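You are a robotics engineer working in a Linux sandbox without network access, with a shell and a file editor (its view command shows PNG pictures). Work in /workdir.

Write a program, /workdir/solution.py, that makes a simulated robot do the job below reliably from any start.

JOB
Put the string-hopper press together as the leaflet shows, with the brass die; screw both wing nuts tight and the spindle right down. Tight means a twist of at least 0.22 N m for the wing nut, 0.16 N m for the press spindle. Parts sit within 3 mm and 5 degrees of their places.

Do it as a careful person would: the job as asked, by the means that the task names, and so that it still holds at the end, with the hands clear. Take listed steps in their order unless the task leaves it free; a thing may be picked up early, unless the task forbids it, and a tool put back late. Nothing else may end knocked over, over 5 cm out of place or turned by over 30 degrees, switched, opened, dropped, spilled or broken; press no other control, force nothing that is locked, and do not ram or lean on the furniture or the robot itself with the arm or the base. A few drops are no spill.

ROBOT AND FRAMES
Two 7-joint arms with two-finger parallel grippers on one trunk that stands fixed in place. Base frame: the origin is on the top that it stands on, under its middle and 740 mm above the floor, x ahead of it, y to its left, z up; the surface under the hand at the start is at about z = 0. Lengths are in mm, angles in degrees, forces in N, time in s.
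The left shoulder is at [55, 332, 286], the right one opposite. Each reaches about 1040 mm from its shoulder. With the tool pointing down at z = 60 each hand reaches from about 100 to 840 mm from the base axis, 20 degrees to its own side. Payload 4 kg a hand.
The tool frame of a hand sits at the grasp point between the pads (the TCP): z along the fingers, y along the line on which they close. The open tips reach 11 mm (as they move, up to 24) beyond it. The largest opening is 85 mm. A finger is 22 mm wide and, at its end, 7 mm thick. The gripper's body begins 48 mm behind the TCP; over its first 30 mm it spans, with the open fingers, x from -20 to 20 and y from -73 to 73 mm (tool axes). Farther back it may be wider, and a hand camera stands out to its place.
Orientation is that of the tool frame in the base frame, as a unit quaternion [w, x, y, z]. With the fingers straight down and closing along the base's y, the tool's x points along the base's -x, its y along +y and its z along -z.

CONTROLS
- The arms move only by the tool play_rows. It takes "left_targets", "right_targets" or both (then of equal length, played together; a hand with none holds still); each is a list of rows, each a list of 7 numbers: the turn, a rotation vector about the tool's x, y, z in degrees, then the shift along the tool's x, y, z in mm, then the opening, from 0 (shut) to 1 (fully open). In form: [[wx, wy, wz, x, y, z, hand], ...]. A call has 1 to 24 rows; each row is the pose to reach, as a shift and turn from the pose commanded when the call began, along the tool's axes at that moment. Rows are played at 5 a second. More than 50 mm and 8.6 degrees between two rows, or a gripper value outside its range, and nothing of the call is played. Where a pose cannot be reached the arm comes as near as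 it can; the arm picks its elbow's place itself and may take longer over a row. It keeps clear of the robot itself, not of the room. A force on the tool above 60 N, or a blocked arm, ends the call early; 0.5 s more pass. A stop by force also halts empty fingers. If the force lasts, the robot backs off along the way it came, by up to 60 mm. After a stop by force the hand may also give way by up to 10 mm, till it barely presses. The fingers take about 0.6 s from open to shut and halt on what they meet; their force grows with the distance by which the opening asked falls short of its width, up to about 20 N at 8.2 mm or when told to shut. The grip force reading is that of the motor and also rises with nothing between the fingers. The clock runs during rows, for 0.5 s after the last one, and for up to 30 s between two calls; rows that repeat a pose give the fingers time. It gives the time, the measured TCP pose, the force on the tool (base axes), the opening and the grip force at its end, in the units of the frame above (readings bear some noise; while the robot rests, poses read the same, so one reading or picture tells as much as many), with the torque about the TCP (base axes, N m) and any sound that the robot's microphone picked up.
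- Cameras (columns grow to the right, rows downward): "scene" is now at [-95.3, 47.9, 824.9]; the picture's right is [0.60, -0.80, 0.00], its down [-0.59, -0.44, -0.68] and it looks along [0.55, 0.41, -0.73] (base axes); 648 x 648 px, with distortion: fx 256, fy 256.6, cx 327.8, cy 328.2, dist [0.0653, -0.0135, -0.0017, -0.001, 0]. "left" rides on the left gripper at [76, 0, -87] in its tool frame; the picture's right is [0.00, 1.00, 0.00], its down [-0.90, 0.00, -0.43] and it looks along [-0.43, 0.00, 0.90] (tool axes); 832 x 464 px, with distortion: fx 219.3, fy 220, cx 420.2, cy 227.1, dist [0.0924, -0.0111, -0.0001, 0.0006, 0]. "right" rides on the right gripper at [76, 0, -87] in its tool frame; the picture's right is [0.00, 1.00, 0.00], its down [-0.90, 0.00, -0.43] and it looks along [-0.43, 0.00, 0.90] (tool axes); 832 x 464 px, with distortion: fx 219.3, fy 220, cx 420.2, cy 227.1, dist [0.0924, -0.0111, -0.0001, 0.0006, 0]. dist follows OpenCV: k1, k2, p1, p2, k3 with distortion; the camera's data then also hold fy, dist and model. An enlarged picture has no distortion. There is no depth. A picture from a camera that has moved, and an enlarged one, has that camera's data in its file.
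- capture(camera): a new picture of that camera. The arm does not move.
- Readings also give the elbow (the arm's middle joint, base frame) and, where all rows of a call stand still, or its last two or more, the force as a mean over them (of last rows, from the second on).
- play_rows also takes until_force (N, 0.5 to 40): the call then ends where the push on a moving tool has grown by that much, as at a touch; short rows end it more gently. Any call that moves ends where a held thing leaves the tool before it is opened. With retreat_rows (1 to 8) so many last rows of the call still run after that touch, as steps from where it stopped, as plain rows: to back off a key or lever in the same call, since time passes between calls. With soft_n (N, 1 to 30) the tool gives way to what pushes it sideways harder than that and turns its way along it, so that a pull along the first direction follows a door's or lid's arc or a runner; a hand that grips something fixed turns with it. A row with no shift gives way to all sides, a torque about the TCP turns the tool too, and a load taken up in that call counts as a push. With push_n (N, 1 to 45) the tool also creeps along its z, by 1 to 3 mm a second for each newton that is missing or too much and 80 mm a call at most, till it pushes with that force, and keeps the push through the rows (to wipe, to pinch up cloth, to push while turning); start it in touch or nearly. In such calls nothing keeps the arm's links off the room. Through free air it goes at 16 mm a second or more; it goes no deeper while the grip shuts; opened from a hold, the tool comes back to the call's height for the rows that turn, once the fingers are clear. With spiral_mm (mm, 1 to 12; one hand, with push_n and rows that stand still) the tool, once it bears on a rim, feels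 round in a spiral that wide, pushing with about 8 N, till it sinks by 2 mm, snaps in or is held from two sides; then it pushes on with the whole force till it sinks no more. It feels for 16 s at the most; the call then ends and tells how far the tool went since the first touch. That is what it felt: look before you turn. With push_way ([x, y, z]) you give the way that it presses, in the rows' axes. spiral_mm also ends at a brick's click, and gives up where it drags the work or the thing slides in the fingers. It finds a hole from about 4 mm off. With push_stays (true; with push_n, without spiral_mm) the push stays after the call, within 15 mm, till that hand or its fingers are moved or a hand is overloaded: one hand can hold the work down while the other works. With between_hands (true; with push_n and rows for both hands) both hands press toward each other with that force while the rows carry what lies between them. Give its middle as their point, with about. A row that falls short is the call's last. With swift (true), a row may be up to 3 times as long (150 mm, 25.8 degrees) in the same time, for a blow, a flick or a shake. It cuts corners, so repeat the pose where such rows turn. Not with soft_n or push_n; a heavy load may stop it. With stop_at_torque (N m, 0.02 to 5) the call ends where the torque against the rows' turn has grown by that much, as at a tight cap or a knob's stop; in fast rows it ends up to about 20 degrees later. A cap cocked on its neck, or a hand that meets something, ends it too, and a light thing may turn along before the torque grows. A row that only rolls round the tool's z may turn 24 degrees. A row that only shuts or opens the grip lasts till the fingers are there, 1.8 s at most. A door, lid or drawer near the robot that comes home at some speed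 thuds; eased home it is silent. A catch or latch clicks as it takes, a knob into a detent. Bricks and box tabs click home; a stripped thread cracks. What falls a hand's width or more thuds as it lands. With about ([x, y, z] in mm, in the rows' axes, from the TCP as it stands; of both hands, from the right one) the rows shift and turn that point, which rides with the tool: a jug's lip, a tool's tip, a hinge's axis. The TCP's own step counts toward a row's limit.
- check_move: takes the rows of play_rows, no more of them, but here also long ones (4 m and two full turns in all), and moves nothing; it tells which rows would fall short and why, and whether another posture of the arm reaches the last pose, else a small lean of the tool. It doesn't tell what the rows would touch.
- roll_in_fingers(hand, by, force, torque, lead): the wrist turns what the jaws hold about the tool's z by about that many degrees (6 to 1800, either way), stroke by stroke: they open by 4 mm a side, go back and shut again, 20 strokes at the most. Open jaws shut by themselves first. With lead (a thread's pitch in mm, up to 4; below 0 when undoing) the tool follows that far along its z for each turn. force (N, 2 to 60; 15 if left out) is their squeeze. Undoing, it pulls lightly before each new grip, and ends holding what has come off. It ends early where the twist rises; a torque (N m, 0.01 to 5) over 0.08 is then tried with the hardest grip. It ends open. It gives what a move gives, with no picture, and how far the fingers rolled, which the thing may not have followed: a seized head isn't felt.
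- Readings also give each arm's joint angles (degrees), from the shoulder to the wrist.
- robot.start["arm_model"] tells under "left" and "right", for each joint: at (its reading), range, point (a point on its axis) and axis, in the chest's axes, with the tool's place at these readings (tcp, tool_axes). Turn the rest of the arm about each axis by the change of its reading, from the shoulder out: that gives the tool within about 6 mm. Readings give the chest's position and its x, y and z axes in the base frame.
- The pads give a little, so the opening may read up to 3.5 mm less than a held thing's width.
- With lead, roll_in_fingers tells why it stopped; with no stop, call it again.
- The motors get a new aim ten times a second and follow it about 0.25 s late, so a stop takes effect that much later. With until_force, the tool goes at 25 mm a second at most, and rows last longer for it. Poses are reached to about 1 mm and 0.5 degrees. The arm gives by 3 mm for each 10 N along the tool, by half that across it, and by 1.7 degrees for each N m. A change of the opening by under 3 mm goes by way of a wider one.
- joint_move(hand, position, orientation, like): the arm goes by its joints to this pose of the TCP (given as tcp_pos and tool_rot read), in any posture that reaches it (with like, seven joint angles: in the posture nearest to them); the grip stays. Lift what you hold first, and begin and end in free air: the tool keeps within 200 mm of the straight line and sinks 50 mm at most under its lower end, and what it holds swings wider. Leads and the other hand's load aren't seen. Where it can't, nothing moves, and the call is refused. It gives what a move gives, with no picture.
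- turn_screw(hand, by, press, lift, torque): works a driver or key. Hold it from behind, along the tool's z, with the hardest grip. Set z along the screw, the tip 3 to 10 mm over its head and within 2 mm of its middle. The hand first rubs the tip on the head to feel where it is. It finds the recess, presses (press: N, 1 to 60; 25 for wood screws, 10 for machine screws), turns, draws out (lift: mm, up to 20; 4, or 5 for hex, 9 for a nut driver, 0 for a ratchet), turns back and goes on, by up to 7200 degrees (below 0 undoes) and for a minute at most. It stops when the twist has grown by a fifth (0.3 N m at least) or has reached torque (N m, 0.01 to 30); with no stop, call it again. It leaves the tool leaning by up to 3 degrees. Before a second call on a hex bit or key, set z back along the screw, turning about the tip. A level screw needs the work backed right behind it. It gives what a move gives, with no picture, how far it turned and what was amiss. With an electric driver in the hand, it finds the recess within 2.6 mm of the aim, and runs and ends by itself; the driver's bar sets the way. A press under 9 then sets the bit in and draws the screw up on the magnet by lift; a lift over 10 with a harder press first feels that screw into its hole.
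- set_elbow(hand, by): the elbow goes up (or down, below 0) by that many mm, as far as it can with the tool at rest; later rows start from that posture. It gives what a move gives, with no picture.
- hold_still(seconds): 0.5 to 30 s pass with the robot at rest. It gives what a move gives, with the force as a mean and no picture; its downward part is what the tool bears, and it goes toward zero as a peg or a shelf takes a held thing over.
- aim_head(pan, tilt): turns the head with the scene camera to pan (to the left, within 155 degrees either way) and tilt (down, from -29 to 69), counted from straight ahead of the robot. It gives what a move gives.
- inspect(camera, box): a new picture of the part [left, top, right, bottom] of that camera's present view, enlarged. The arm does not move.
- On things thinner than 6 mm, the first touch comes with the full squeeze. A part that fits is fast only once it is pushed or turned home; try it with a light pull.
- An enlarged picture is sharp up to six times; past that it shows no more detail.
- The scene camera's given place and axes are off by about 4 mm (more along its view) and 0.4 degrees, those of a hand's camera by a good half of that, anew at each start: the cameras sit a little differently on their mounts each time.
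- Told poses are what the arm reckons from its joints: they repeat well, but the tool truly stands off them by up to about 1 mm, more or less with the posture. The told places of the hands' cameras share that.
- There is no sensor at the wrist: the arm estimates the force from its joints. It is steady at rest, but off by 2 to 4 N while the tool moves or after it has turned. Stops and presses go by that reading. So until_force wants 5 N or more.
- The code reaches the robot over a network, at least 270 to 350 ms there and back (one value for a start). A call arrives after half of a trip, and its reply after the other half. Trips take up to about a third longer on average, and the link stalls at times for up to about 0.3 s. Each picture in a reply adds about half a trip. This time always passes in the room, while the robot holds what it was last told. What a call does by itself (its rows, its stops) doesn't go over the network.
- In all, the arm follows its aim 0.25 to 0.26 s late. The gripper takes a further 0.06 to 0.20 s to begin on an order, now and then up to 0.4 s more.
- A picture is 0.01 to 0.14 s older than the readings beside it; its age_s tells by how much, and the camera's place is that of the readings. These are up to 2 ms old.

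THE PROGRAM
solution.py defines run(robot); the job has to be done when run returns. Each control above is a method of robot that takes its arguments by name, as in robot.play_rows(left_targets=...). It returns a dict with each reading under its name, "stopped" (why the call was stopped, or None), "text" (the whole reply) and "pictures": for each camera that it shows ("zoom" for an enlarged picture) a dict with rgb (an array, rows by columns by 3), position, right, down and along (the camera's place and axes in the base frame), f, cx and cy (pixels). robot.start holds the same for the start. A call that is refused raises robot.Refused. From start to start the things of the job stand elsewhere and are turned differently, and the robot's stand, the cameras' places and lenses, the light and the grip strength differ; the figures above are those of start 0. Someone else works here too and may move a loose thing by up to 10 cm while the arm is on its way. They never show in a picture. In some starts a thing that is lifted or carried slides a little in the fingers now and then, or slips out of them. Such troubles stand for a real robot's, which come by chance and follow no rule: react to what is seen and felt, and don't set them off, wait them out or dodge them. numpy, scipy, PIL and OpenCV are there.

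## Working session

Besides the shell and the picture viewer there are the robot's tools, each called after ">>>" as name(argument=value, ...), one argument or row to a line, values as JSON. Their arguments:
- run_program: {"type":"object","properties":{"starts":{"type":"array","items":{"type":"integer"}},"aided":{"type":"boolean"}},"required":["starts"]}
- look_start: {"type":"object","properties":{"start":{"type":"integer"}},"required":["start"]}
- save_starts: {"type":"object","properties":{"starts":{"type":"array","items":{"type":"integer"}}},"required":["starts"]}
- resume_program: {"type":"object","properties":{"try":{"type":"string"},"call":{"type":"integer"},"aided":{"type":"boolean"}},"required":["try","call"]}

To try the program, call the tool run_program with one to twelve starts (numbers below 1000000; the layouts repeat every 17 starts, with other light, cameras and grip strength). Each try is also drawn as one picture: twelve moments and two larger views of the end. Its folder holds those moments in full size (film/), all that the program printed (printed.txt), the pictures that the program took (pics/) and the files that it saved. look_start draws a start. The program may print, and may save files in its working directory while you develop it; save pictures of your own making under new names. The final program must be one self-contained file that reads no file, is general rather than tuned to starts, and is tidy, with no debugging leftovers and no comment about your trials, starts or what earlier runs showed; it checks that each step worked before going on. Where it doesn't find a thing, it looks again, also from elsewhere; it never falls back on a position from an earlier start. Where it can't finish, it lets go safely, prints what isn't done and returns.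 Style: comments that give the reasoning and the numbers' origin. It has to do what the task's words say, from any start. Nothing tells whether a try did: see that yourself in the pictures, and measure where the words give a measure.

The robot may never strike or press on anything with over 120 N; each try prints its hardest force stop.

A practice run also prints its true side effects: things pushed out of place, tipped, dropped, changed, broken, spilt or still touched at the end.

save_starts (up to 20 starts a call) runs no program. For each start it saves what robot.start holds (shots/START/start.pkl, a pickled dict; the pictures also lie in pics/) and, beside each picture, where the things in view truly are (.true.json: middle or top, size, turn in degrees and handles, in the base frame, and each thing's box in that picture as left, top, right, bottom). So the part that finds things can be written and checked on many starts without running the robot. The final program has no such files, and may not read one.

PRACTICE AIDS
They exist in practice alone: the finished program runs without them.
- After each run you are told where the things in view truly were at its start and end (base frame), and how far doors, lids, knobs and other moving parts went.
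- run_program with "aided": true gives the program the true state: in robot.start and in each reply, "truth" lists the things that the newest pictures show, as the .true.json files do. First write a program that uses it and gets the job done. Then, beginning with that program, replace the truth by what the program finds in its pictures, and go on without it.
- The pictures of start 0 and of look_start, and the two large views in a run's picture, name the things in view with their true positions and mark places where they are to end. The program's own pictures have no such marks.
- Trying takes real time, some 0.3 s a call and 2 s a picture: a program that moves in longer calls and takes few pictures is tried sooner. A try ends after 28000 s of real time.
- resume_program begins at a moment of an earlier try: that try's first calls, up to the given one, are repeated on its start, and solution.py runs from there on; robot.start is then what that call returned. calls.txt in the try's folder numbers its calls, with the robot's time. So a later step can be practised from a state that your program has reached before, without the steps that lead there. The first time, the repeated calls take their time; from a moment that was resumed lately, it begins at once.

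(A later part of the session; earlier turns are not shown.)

>>> run_program(
  starts=[338,340,341,342,343,344,345,346,347,348,349,350],
)

```text
start 338: the program ran to its end; ended at 1287 s after 630 calls; force stops 0; side effects: none; picture: runs/055_start338/film.png
truly, at the start (base frame, mm): press stand middle [368.0, 592.0, 97.0], turned -142.0 degrees; brass die middle [446.0, 740.0, 8.0], turned -55.0 degrees; press barrel middle [193.0, 629.0, 28.0], turned -126.0 degrees; wooden piston middle [408.0, 834.0, 36.0], turned 1.0 degrees; press bridge middle [461.0, 473.0, 11.0], turned 16.0 degrees; wing nut middle [137.0, 420.0, 12.0], turned 98.0 degrees; wing nut middle [227.0, 476.0, 12.0], turned -150.0 degrees; press spindle middle [346.0, 298.0, 13.0], turned 136.0 degrees; leaflet middle [218.0, -91.0, 133.0], turned -135.0 degrees; brown mailer tuck flap middle [130.0, 39.0, 2.0], turned to -0.0 degrees (shut 90.0, open 0.0); brown mailer left lid wing middle [149.0, 172.0, 2.0], turned to 0.0 degrees (shut 90.0, open 0.0); oil cup middle [496.0, 874.0, 14.0], turned -160.0 degrees; spindle holder middle [283.0, 361.0, 26.0], turned -135.0 degrees; oil cup middle [554.0, 810.0, 14.0], turned -105.0 degrees; brown mailer lid middle [72.0, 97.0, 2.0], turned to -0.0 degrees (shut 90.0, open 0.0)
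truly, at the end (base frame, mm): press stand middle [369.0, 592.0, 97.0], turned -142.0 degrees; brass die middle [369.0, 592.0, 74.0], turned -136.0 degrees; press barrel middle [369.0, 593.0, 97.0], turned -178.0 degrees; wooden piston middle [368.0, 594.0, 105.0], turned -109.0 degrees; press bridge middle [369.0, 592.0, 180.0], turned -142.0 degrees; wing nut middle [312.0, 547.0, 197.0], turned 91.0 degrees; wing nut middle [425.0, 637.0, 197.0], turned 95.0 degrees; press spindle middle [369.0, 592.0, 188.0], turned -172.0 degrees; spindle holder middle [283.0, 361.0, 26.0], turned -135.0 degrees; star die middle [591.0, 583.0, 8.0], turned 45.0 degrees; leaflet middle [218.0, -91.0, 133.0], turned -135.0 degrees
truly, parts that move: brown mailer tuck flap turns from 90 (shut) to 0 (open) degrees: -0 at the start, -0 to -0 on the way, -0 at the end; brown mailer left lid wing turns from 90 (shut) to 0 (open) degrees: 0 at the start, 0 to 0 on the way, 0 at the end; brown mailer lid turns from 90 (shut) to 0 (open) degrees: -0 at the start, -0 to -0 on the way, -0 at the end; brown mailer left inner wall turns from 90 (shut) to 0 (open) degrees: 0 at the start, 0 to 0 on the way, 0 at the end; brown mailer left front ear turns from 90 (shut) to 0 (open) degrees: -0 at the start, -0 to -0 on the way, -0 at the end; brown mailer left outer wall turns from 90 (shut) to 0 (open) degrees: -0 at the start, -0 to -0 on the way, -0 at the end; brown mailer left back ear turns from 90 (shut) to 0 (open) degrees: 0 at the start, 0 to 0 on the way, 0 at the end; brown mailer left wall top turns from 90 (shut) to 0 (open) degrees: 0 at the start, 0 to 0 on the way, 0 at the end
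piston: stopped in row 7 (left hand): the held thing left the tool; the commanded pose is now the measured one; trying again
bridge: stopped in row 6 (left hand): the held thing left the tool; the commanded pose is now the measured one; trying again
bridge: it is not where it was; trying again
The press is put together and tight.

start 340: the program ran to its end; ended at 1303 s after 666 calls; force stops 0; side effects: none; picture: runs/055_start340/film.png
truly, at the start (base frame, mm): press stand middle [366.0, 555.0, 97.0], turned 59.0 degrees; brass die middle [234.0, 669.0, 8.0], turned -90.0 degrees; press barrel middle [324.0, 732.0, 28.0], turned -16.0 degrees; wooden piston middle [420.0, 772.0, 36.0], turned -31.0 degrees; press bridge middle [458.0, 406.0, 11.0], turned -146.0 degrees; wing nut middle [105.0, 493.0, 12.0], turned 120.0 degrees; wing nut middle [197.0, 391.0, 12.0], turned 101.0 degrees; press spindle middle [293.0, 274.0, 13.0], turned 10.0 degrees; leaflet middle [218.0, -91.0, 133.0], turned -135.0 degrees; leaflet middle [557.0, 259.0, 133.0], turned -132.0 degrees; brown mailer tuck flap middle [130.0, 39.0, 2.0], turned to -0.0 degrees (shut 90.0, open 0.0); spindle holder middle [347.0, 303.0, 26.0], turned -120.0 degrees; brown mailer left lid wing middle [149.0, 172.0, 2.0], turned to 0.0 degrees (shut 90.0, open 0.0); brown mailer lid middle [72.0, 97.0, 2.0], turned to -0.0 degrees (shut 90.0, open 0.0); brown mailer left inner wall middle [88.0, 356.0, 2.0], turned to 0.0 degrees (shut 90.0, open 0.0)
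truly, at the end (base frame, mm): press stand middle [366.0, 555.0, 97.0], turned 59.0 degrees; brass die middle [366.0, 555.0, 74.0], turned -92.0 degrees; press barrel middle [365.0, 555.0, 97.0], turned -36.0 degrees; wooden piston middle [365.0, 555.0, 105.0], turned 3.0 degrees; press bridge middle [366.0, 555.0, 180.0], turned -121.0 degrees; wing nut middle [329.0, 493.0, 197.0], turned 90.0 degrees; wing nut middle [403.0, 617.0, 197.0], turned 105.0 degrees; press spindle middle [366.0, 555.0, 188.0], turned 74.0 degrees; spindle holder middle [354.0, 303.0, 26.0], turned -116.0 degrees; star die middle [591.0, 583.0, 8.0], turned 45.0 degrees; leaflet middle [218.0, -91.0, 133.0], turned -135.0 degrees; leaflet middle [557.0, 259.0, 133.0], turned -132.0 degrees
truly, parts that move: brown mailer tuck flap turns from 90 (shut) to 0 (open) degrees: -0 at the start, -0 to -0 on the way, -0 at the end; brown mailer left lid wing turns from 90 (shut) to 0 (open) degrees: 0 at the start, 0 to 0 on the way, 0 at the end; brown mailer lid turns from 90 (shut) to 0 (open) degrees: -0 at the start, -0 to -0 on the way, -0 at the end; brown mailer left inner wall turns from 90 (shut) to 0 (open) degrees: 0 at the start, 0 to 0 on the way, 0 at the end; brown mailer left front ear turns from 90 (shut) to 0 (open) degrees: -0 at the start, -0 to -0 on the way, -0 at the end; brown mailer left outer wall turns from 90 (shut) to 0 (open) degrees: -0 at the start, -0 to -0 on the way, -0 at the end; brown mailer left wall top turns from 90 (shut) to 0 (open) degrees: 0 at the start, 0 to 0 on the way, 0 at the end; brown mailer left back ear turns from 90 (shut) to 0 (open) degrees: 0 at the start, 0 to 0 on the way, 0 at the end
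piston: stopped in row 8 (left hand): the held thing left the tool; the commanded pose is now the measured one; trying again
bridge: stopped in row 1 (left hand): the held thing left the tool; the commanded pose is now the measured one; trying again
wing nut: it is not where it was; trying again
wing nut: stopped in row 8 (left hand): the held thing left the tool; the commanded pose is now the measured one; trying again
The press is put together and tight.

start 341: the simulator could not run this start; take another

start 342: the simulator could not run this start; take another

start 343: the program ran to its end; ended at 1060 s after 507 calls; force stops 0; side effects: none; picture: runs/055_start343/film.png
truly, at the start (base frame, mm): press stand middle [373.0, 537.0, 97.0], turned -144.0 degrees; brass die middle [288.0, 673.0, 8.0], turned -93.0 degrees; press barrel middle [526.0, 734.0, 28.0], turned 50.0 degrees; wooden piston middle [460.0, 689.0, 36.0], turned -77.0 degrees; press bridge middle [499.0, 469.0, 11.0], turned 52.0 degrees; wing nut middle [169.0, 530.0, 12.0], turned -128.0 degrees; wing nut middle [176.0, 454.0, 12.0], turned -137.0 degrees; press spindle middle [317.0, 251.0, 13.0], turned 44.0 degrees; leaflet middle [218.0, -91.0, 133.0], turned -135.0 degrees; oil cup middle [496.0, 874.0, 14.0], turned -160.0 degrees; brown mailer tuck flap middle [130.0, 39.0, 2.0], turned to -0.0 degrees (shut 90.0, open 0.0); leaflet middle [595.0, 282.0, 133.0], turned -133.0 degrees; brown mailer left lid wing middle [149.0, 172.0, 2.0], turned to 0.0 degrees (shut 90.0, open 0.0); oil cup middle [554.0, 810.0, 14.0], turned -105.0 degrees
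truly, at the end (base frame, mm): press stand middle [372.0, 537.0, 97.0], turned -144.0 degrees; brass die middle [373.0, 537.0, 74.0], turned -58.0 degrees; press barrel middle [373.0, 538.0, 97.0], turned -18.0 degrees; wooden piston middle [373.0, 538.0, 105.0], turned -146.0 degrees; press bridge middle [373.0, 538.0, 180.0], turned 36.0 degrees; wing nut middle [431.0, 580.0, 197.0], turned 97.0 degrees; wing nut middle [314.0, 495.0, 197.0], turned -95.0 degrees; press spindle middle [373.0, 538.0, 188.0], turned 51.0 degrees; spindle holder middle [283.0, 361.0, 26.0], turned -135.0 degrees; star die middle [591.0, 583.0, 8.0], turned 45.0 degrees; leaflet middle [595.0, 282.0, 133.0], turned -133.0 degrees; leaflet middle [218.0, -91.0, 133.0], turned -135.0 degrees
truly, parts that move: brown mailer tuck flap turns from 90 (shut) to 0 (open) degrees: -0 at the start, -0 to -0 on the way, -0 at the end; brown mailer left lid wing turns from 90 (shut) to 0 (open) degrees: 0 at the start, 0 to 0 on the way, 0 at the end; brown mailer left inner wall turns from 90 (shut) to 0 (open) degrees: 0 at the start, 0 to 0 on the way, 0 at the end; brown mailer left wall top turns from 90 (shut) to 0 (open) degrees: 0 at the start, 0 to 0 on the way, 0 at the end; brown mailer left front ear turns from 90 (shut) to 0 (open) degrees: -0 at the start, -0 to -0 on the way, -0 at the end; brown mailer left outer wall turns from 90 (shut) to 0 (open) degrees: -0 at the start, -0 to -0 on the way, -0 at the end; brown mailer left back ear turns from 90 (shut) to 0 (open) degrees: 0 at the start, 0 to 0 on the way, 0 at the end; brown mailer front wall turns from 90 (shut) to 0 (open) degrees: 0 at the start, 0 to 0 on the way, 0 at the end
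The press is put together and tight.

start 344: the program ran to its end; ended at 1161 s after 556 calls; force stops 0; side effects: none; picture: runs/055_start344/film.png
truly, at the start (base frame, mm): press stand middle [235.0, -215.0, 97.0], turned 89.0 degrees; brass die middle [370.0, -481.0, 8.0], turned 74.0 degrees; press barrel middle [388.0, -172.0, 28.0], turned -55.0 degrees; wooden piston middle [183.0, -510.0, 36.0], turned 76.0 degrees; press bridge middle [81.0, -189.0, 11.0], turned -124.0 degrees; wing nut middle [398.0, -54.0, 12.0], turned 22.0 degrees; wing nut middle [328.0, -32.0, 12.0], turned 178.0 degrees; press spindle middle [253.0, 18.0, 12.0], turned 158.0 degrees; oil cup middle [368.0, -569.0, 14.0], turned 65.0 degrees; oil cup middle [369.0, -659.0, 14.0], turned 100.0 degrees; oil cup middle [282.0, -564.0, 14.0], turned 120.0 degrees; oil cup middle [290.0, -654.0, 14.0], turned 90.0 degrees; oil cup middle [212.0, -649.0, 14.0], turned 75.0 degrees; lotus knob middle [185.0, -575.0, 27.0], turned -90.0 degrees; brown mailer left inner wall middle [290.0, 86.0, 2.0], turned to -0.0 degrees (shut 90.0, open 0.0); brown mailer left front ear middle [376.0, 163.0, 2.0], turned to -0.0 degrees (shut 90.0, open 0.0)
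truly, at the end (base frame, mm): press stand middle [235.0, -215.0, 97.0], turned 89.0 degrees; brass die middle [235.0, -216.0, 74.0], turned 94.0 degrees; press barrel middle [236.0, -216.0, 97.0], turned 34.0 degrees; wooden piston middle [237.0, -215.0, 105.0], turned 164.0 degrees; press bridge middle [236.0, -216.0, 180.0], turned 89.0 degrees; wing nut middle [234.0, -287.0, 197.0], turned 64.0 degrees; wing nut middle [236.0, -143.0, 197.0], turned -18.0 degrees; press spindle middle [236.0, -216.0, 188.0], turned -152.0 degrees; spindle holder middle [155.0, -55.0, 26.0], turned 90.0 degrees; brown mailer middle [290.0, 280.0, 2.0], turned 90.0 degrees; brown mailer front wall middle [377.0, 280.0, 2.0], turned to 0.0 degrees (shut 90.0, open 0.0); brown mailer right outer wall middle [290.0, 406.0, 2.0], turned to -0.0 degrees (shut 90.0, open 0.0); brown mailer right front ear middle [376.0, 397.0, 2.0], turned to -0.0 degrees (shut 90.0, open 0.0); brown mailer right wall top middle [290.0, 440.0, 2.0], turned to 0.0 degrees (shut 90.0, open 0.0); brown mailer back wall middle [203.0, 280.0, 2.0], turned to -0.0 degrees (shut 90.0, open 0.0); brown mailer right back ear middle [204.0, 397.0, 2.0], turned to 0.0 degrees (shut 90.0, open 0.0)
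truly, parts that move: brown mailer left inner wall turns from 90 (shut) to 0 (open) degrees: -0 at the start, -0 to -0 on the way, -0 at the end; brown mailer left front ear turns from 90 (shut) to 0 (open) degrees: -0 at the start, -0 to -0 on the way, -0 at the end; brown mailer front wall turns from 90 (shut) to 0 (open) degrees: -0 at the start, -0 to -0 on the way, 0 at the end; brown mailer right outer wall turns from 90 (shut) to 0 (open) degrees: -0 at the start, -0 to -0 on the way, -0 at the end; brown mailer right front ear turns from 90 (shut) to 0 (open) degrees: -0 at the start, -0 to -0 on the way, -0 at the end; brown mailer right wall top turns from 90 (shut) to 0 (open) degrees: -0 at the start, -0 to -0 on the way, 0 at the end; brown mailer back wall turns from 90 (shut) to 0 (open) degrees: -0 at the start, -0 to -0 on the way, -0 at the end; brown mailer right back ear turns from 90 (shut) to 0 (open) degrees: 0 at the start, 0 to 0 on the way, 0 at the end
spindle: it is not where it was; trying again
The press is put together and tight.

start 345: the program ran to its end; ended at 1237 s after 608 calls; force stops 0; side effects: none; picture: runs/055_start345/film.png
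truly, at the start (base frame, mm): press stand middle [377.0, 602.0, 97.0], turned 119.0 degrees; brass die middle [416.0, 783.0, 8.0], turned 176.0 degrees; press barrel middle [289.0, 766.0, 28.0], turned 90.0 degrees; wooden piston middle [503.0, 724.0, 36.0], turned 162.0 degrees; press bridge middle [473.0, 410.0, 11.0], turned 31.0 degrees; wing nut middle [195.0, 467.0, 12.0], turned -20.0 degrees; wing nut middle [242.0, 529.0, 12.0], turned -53.0 degrees; press spindle middle [361.0, 301.0, 13.0], turned 37.0 degrees; leaflet middle [218.0, -91.0, 133.0], turned -135.0 degrees; brown mailer tuck flap middle [130.0, 39.0, 2.0], turned to -0.0 degrees (shut 90.0, open 0.0); brown mailer left lid wing middle [149.0, 172.0, 2.0], turned to 0.0 degrees (shut 90.0, open 0.0); oil cup middle [496.0, 874.0, 14.0], turned -160.0 degrees; brown mailer lid middle [72.0, 97.0, 2.0], turned to -0.0 degrees (shut 90.0, open 0.0); oil cup middle [554.0, 810.0, 14.0], turned -105.0 degrees; spindle holder middle [283.0, 361.0, 26.0], turned -135.0 degrees
truly, at the end (base frame, mm): press stand middle [377.0, 602.0, 97.0], turned 119.0 degrees; brass die middle [377.0, 601.0, 74.0], turned 100.0 degrees; press barrel middle [378.0, 602.0, 97.0], turned 92.0 degrees; wooden piston middle [378.0, 601.0, 105.0], turned 53.0 degrees; press bridge middle [378.0, 602.0, 180.0], turned -61.0 degrees; wing nut middle [343.0, 665.0, 197.0], turned 102.0 degrees; wing nut middle [411.0, 538.0, 197.0], turned -94.0 degrees; press spindle middle [378.0, 602.0, 188.0], turned -153.0 degrees; star die middle [591.0, 583.0, 8.0], turned 45.0 degrees; spindle holder middle [283.0, 361.0, 26.0], turned -135.0 degrees; leaflet middle [218.0, -91.0, 133.0], turned -135.0 degrees; leaflet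 middle [635.0, 358.0, 133.0], turned -135.0 degrees; oil cup middle [554.0, 810.0, 14.0], turned -105.0 degrees; lotus knob middle [629.0, 749.0, 27.0], turned 45.0 degrees
truly, parts that move: brown mailer tuck flap turns from 90 (shut) to 0 (open) degrees: -0 at the start, -0 to -0 on the way, -0 at the end; brown mailer left lid wing turns from 90 (shut) to 0 (open) degrees: 0 at the start, 0 to 0 on the way, 0 at the end; brown mailer lid turns from 90 (shut) to 0 (open) degrees: -0 at the start, -0 to -0 on the way, -0 at the end; brown mailer left inner wall turns from 90 (shut) to 0 (open) degrees: 0 at the start, 0 to 0 on the way, 0 at the end; brown mailer left wall top turns from 90 (shut) to 0 (open) degrees: 0 at the start, 0 to 0 on the way, 0 at the end; brown mailer left front ear turns from 90 (shut) to 0 (open) degrees: -0 at the start, -0 to -0 on the way, -0 at the end; brown mailer left back ear turns from 90 (shut) to 0 (open) degrees: 0 at the start, 0 to 0 on the way, 0 at the end; brown mailer left outer wall turns from 90 (shut) to 0 (open) degrees: -0 at the start, -0 to -0 on the way, -0 at the end
piston: stopped in row 8 (left hand): the held thing left the tool; the commanded pose is now the measured one; trying again
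piston: stopped in row 8 (left hand): the held thing left the tool; the commanded pose is now the measured one; trying again
wing nut: stopped in row 2 (left hand): the held thing left the tool; the commanded pose is now the measured one; trying again
The press is put together and tight.

start 346: the simulator could not run this start; take another

start 347: the program ran to its end; ended at 1584 s after 751 calls; force stops 0; side effects: none; picture: runs/055_start347/film.png
truly, at the start (base frame, mm): press stand middle [357.0, 548.0, 97.0], turned -135.0 degrees; brass die middle [477.0, 729.0, 8.0], turned 121.0 degrees; press barrel middle [305.0, 661.0, 28.0], turned 42.0 degrees; wooden piston middle [587.0, 699.0, 36.0], turned -87.0 degrees; press bridge middle [435.0, 419.0, 11.0], turned -102.0 degrees; wing nut middle [77.0, 462.0, 12.0], turned -120.0 degrees; wing nut middle [205.0, 490.0, 12.0], turned 158.0 degrees; press spindle middle [344.0, 266.0, 13.0], turned 104.0 degrees; leaflet middle [218.0, -91.0, 133.0], turned -135.0 degrees; oil cup middle [496.0, 874.0, 14.0], turned -160.0 degrees; brown mailer tuck flap middle [130.0, 39.0, 2.0], turned to -0.0 degrees (shut 90.0, open 0.0); oil cup middle [554.0, 810.0, 14.0], turned -105.0 degrees; leaflet middle [610.0, 284.0, 133.0], turned -136.0 degrees; brown mailer left lid wing middle [149.0, 172.0, 2.0], turned to 0.0 degrees (shut 90.0, open 0.0)
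truly, at the end (base frame, mm): press stand middle [357.0, 548.0, 97.0], turned -135.0 degrees; brass die middle [356.0, 548.0, 74.0], turned 61.0 degrees; press barrel middle [356.0, 548.0, 97.0], turned -19.0 degrees; wooden piston middle [357.0, 547.0, 105.0], turned -42.0 degrees; press bridge middle [356.0, 548.0, 180.0], turned -136.0 degrees; wing nut middle [306.0, 497.0, 197.0], turned -92.0 degrees; wing nut middle [408.0, 599.0, 197.0], turned 91.0 degrees; press spindle middle [356.0, 548.0, 188.0], turned 44.0 degrees; spindle holder middle [283.0, 361.0, 26.0], turned -135.0 degrees; star die middle [591.0, 583.0, 8.0], turned 45.0 degrees; leaflet middle [218.0, -91.0, 133.0], turned -135.0 degrees
truly, parts that move: brown mailer tuck flap turns from 90 (shut) to 0 (open) degrees: -0 at the start, -0 to -0 on the way, -0 at the end; brown mailer left lid wing turns from 90 (shut) to 0 (open) degrees: 0 at the start, 0 to 0 on the way, 0 at the end; brown mailer left inner wall turns from 90 (shut) to 0 (open) degrees: 0 at the start, 0 to 0 on the way, 0 at the end; brown mailer left wall top turns from 90 (shut) to 0 (open) degrees: 0 at the start, 0 to 0 on the way, 0 at the end; brown mailer left front ear turns from 90 (shut) to 0 (open) degrees: -0 at the start, -0 to -0 on the way, -0 at the end; brown mailer left outer wall turns from 90 (shut) to 0 (open) degrees: -0 at the start, -0 to -0 on the way, -0 at the end; brown mailer left back ear turns from 90 (shut) to 0 (open) degrees: 0 at the start, 0 to 0 on the way, 0 at the end; brown mailer front wall turns from 90 (shut) to 0 (open) degrees: 0 at the start, 0 to 0 on the way, 0 at the end
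The press is put together and tight.

start 348: the program ran to its end; ended at 1314 s after 612 calls; force stops 0; side effects: none; picture: runs/055_start348/film.png
truly, at the start (base frame, mm): press stand middle [367.0, 595.0, 97.0], turned -133.0 degrees; brass die middle [177.0, 575.0, 8.0], turned 141.0 degrees; press barrel middle [436.0, 762.0, 28.0], turned 14.0 degrees; wooden piston middle [523.0, 691.0, 36.0], turned 34.0 degrees; press bridge middle [430.0, 414.0, 11.0], turned -125.0 degrees; wing nut middle [204.0, 491.0, 12.0], turned 172.0 degrees; press spindle middle [317.0, 250.0, 13.0], turned -40.0 degrees; leaflet middle [218.0, -91.0, 133.0], turned -135.0 degrees; spindle holder middle [283.0, 361.0, 26.0], turned -135.0 degrees; brown mailer tuck flap middle [130.0, 39.0, 2.0], turned to -0.0 degrees (shut 90.0, open 0.0); leaflet middle [618.0, 368.0, 133.0], turned -138.0 degrees; brown mailer left lid wing middle [149.0, 172.0, 2.0], turned to 0.0 degrees (shut 90.0, open 0.0); star die middle [591.0, 583.0, 8.0], turned 45.0 degrees; brown mailer lid middle [72.0, 97.0, 2.0], turned to -0.0 degrees (shut 90.0, open 0.0)
truly, at the end (base frame, mm): press stand middle [367.0, 595.0, 97.0], turned -134.0 degrees; brass die middle [368.0, 595.0, 74.0], turned 142.0 degrees; press barrel middle [368.0, 596.0, 97.0], turned 15.0 degrees; wooden piston middle [368.0, 596.0, 105.0], turned -24.0 degrees; press bridge middle [368.0, 596.0, 180.0], turned -134.0 degrees; wing nut middle [318.0, 543.0, 197.0], turned -97.0 degrees; wing nut middle [417.0, 647.0, 197.0], turned -72.0 degrees; press spindle middle [368.0, 596.0, 188.0], turned 60.0 degrees; spindle holder middle [283.0, 361.0, 26.0], turned -135.0 degrees;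 star die middle [591.0, 583.0, 8.0], turned 45.0 degrees; leaflet middle [618.0, 368.0, 133.0], turned -138.0 degrees; leaflet middle [218.0, -91.0, 133.0], turned -135.0 degrees
truly, parts that move: brown mailer tuck flap turns from 90 (shut) to 0 (open) degrees: -0 at the start, -0 to -0 on the way, -0 at the end; brown mailer left lid wing turns from 90 (shut) to 0 (open) degrees: 0 at the start, 0 to 0 on the way, 0 at the end; brown mailer lid turns from 90 (shut) to 0 (open) degrees: -0 at the start, -0 to -0 on the way, -0 at the end; brown mailer left inner wall turns from 90 (shut) to 0 (open) degrees: 0 at the start, 0 to 0 on the way, 0 at the end; brown mailer left wall top turns from 90 (shut) to 0 (open) degrees: 0 at the start, 0 to 0 on the way, 0 at the end; brown mailer left front ear turns from 90 (shut) to 0 (open) degrees: -0 at the start, -0 to -0 on the way, -0 at the end; brown mailer left outer wall turns from 90 (shut) to 0 (open) degrees: -0 at the start, -0 to -0 on the way, -0 at the end; brown mailer left back ear turns from 90 (shut) to 0 (open) degrees: 0 at the start, 0 to 0 on the way, 0 at the end
wing nut: stopped in row 7 (left hand): the held thing left the tool; the commanded pose is now the measured one; trying again
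The press is put together and tight.

start 349: the program ran to its end; ended at 1098 s after 537 calls; force stops 0; side effects: none; picture: runs/055_start349/film.png
truly, at the start (base frame, mm): press stand middle [197.0, -400.0, 97.0], turned 85.0 degrees; brass die middle [140.0, -570.0, 8.0], turned 52.0 degrees; press barrel middle [272.0, -569.0, 28.0], turned 174.0 degrees; wooden piston middle [65.0, -681.0, 36.0], turned 67.0 degrees; press bridge middle [319.0, -300.0, 11.0], turned -89.0 degrees; wing nut middle [356.0, -117.0, 12.0], turned 117.0 degrees; wing nut middle [249.0, -210.0, 12.0], turned 28.0 degrees; press spindle middle [72.0, -116.0, 13.0], turned 174.0 degrees; brown mailer left front ear middle [326.0, 13.0, 2.0], turned to -0.0 degrees (shut 90.0, open 0.0); oil cup middle [318.0, -719.0, 14.0], turned 65.0 degrees; brown mailer left inner wall middle [240.0, -64.0, 2.0], turned to 0.0 degrees (shut 90.0, open 0.0); oil cup middle [232.0, -714.0, 14.0], turned 120.0 degrees; brown mailer left wall top middle [240.0, -30.0, 2.0], turned to 0.0 degrees (shut 90.0, open 0.0); brown mailer left outer wall middle [240.0, 3.0, 2.0], turned to -0.0 degrees (shut 90.0, open 0.0); brown mailer front wall middle [327.0, 130.0, 2.0], turned to 0.0 degrees (shut 90.0, open 0.0); oil cup middle [319.0, -809.0, 14.0], turned 100.0 degrees
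truly, at the end (base frame, mm): press stand middle [197.0, -400.0, 97.0], turned 85.0 degrees; brass die middle [197.0, -400.0, 74.0], turned 76.0 degrees; press barrel middle [197.0, -400.0, 97.0], turned -177.0 degrees; wooden piston middle [198.0, -401.0, 105.0], turned 92.0 degrees; press bridge middle [197.0, -400.0, 180.0], turned 84.0 degrees; wing nut middle [191.0, -472.0, 197.0], turned 6.0 degrees; wing nut middle [204.0, -328.0, 197.0], turned -128.0 degrees; press spindle middle [197.0, -400.0, 188.0], turned 160.0 degrees; brown mailer right inner wall middle [240.0, 324.0, 2.0], turned to -0.0 degrees (shut 90.0, open 0.0); brown mailer right front ear middle [326.0, 247.0, 2.0], turned to -0.0 degrees (shut 90.0, open 0.0); brown mailer right wall top middle [240.0, 290.0, 2.0], turned to -0.0 degrees (shut 90.0, open 0.0); brown mailer right outer wall middle [240.0, 256.0, 2.0], turned to 0.0 degrees (shut 90.0, open 0.0); oil cup middle [232.0, -714.0, 14.0], turned 120.0 degrees; oil cup middle [318.0, -719.0, 14.0], turned 65.0 degrees
truly, parts that move: brown mailer left front ear turns from 90 (shut) to 0 (open) degrees: -0 at the start, -0 to -0 on the way, -0 at the end; brown mailer left inner wall turns from 90 (shut) to 0 (open) degrees: 0 at the start, 0 to 0 on the way, -0 at the end; brown mailer left wall top turns from 90 (shut) to 0 (open) degrees: 0 at the start, 0 to 0 on the way, 0 at the end; brown mailer left outer wall turns from 90 (shut) to 0 (open) degrees: -0 at the start, -0 to -0 on the way, 0 at the end; brown mailer front wall turns from 90 (shut) to 0 (open) degrees: 0 at the start, 0 to 0 on the way, 0 at the end; brown mailer back wall turns from 90 (shut) to 0 (open) degrees: -0 at the start, -0 to -0 on the way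, 0 at the end; brown mailer right inner wall turns from 90 (shut) to 0 (open) degrees: 0 at the start, 0 to 0 on the way, -0 at the end; brown mailer right front ear turns from 90 (shut) to 0 (open) degrees: -0 at the start, -0 to -0 on the way, -0 at the end
The press is put together and tight.

start 350: the program ran to its end; ended at 1194 s after 575 calls; force stops 0; side effects: none; picture: runs/055_start350/film.png
truly, at the start (base frame, mm): press stand middle [300.0, 600.0, 97.0], turned -94.0 degrees; brass die middle [372.0, 779.0, 8.0], turned 35.0 degrees; press barrel middle [438.0, 704.0, 28.0], turned 12.0 degrees; wooden piston middle [542.0, 652.0, 36.0], turned 9.0 degrees; press bridge middle [416.0, 343.0, 11.0], turned 46.0 degrees; wing nut middle [123.0, 548.0, 12.0], turned -90.0 degrees; wing nut middle [166.0, 388.0, 12.0], turned 136.0 degrees; press spindle middle [451.0, 487.0, 13.0], turned 46.0 degrees; leaflet middle [218.0, -91.0, 133.0], turned -135.0 degrees; brown mailer tuck flap middle [130.0, 39.0, 2.0], turned to -0.0 degrees (shut 90.0, open 0.0); brown mailer left lid wing middle [149.0, 172.0, 2.0], turned to 0.0 degrees (shut 90.0, open 0.0); spindle holder middle [283.0, 361.0, 26.0], turned -135.0 degrees; brown mailer lid middle [72.0, 97.0, 2.0], turned to -0.0 degrees (shut 90.0, open 0.0)
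truly, at the end (base frame, mm): press stand middle [300.0, 599.0, 97.0], turned -94.0 degrees; brass die middle [301.0, 599.0, 74.0], turned 0.0 degrees; press barrel middle [301.0, 600.0, 97.0], turned 23.0 degrees; wooden piston middle [301.0, 599.0, 105.0], turned -9.0 degrees; press bridge middle [301.0, 600.0, 180.0], turned 87.0 degrees; wing nut middle [296.0, 528.0, 197.0], turned 103.0 degrees; wing nut middle [305.0, 671.0, 197.0], turned 122.0 degrees; press spindle middle [301.0, 600.0, 188.0], turned 70.0 degrees; spindle holder middle [283.0, 361.0, 26.0], turned -135.0 degrees; leaflet middle [218.0, -91.0, 133.0], turned -135.0 degrees
truly, parts that move: brown mailer tuck flap turns from 90 (shut) to 0 (open) degrees: -0 at the start, -0 to -0 on the way, -0 at the end; brown mailer left lid wing turns from 90 (shut) to 0 (open) degrees: 0 at the start, 0 to 0 on the way, 0 at the end; brown mailer lid turns from 90 (shut) to 0 (open) degrees: -0 at the start, -0 to -0 on the way, -0 at the end; brown mailer left inner wall turns from 90 (shut) to 0 (open) degrees: 0 at the start, 0 to 0 on the way, 0 at the end; brown mailer left front ear turns from 90 (shut) to 0 (open) degrees: -0 at the start, -0 to -0 on the way, -0 at the end; brown mailer left outer wall turns from 90 (shut) to 0 (open) degrees: -0 at the start, -0 to -0 on the way, -0 at the end; brown mailer left back ear turns from 90 (shut) to 0 (open) degrees: 0 at the start, 0 to 0 on the way, 0 at the end; brown mailer back wall turns from 90 (shut) to 0 (open) degrees: -0 at the start, -0 to -0 on the way, -0 at the end
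wing nut: the fingers did not close on it; trying again
wing nut: its thread did not catch; trying again
spindle: stopped in row 3 (left hand): the held thing left the tool; the commanded pose is now the measured one; trying again
The press is put together and tight.
```

```bash
cd /workdir; cmp solution.py dev/clean_055.py && cmp solution.py runs/055_start350/solution.py && echo "solution.py is the tested build"; grep -n -E "open\(|pickle|truth|import " solution.py; uptime
```

```text
solution.py is the tested build
13:import itertools
14:from collections import namedtuple
15:from contextlib import suppress
16:from copy import copy
17:from functools import cache, cached_property
19:import cv2
20:import numpy as np
21:from scipy.spatial import ConvexHull, KDTree
22:from scipy.spatial.transform import Rotation
 20:01:32 up 22:43,  0 users,  load average: 0.00, 0.00, 0.16
```

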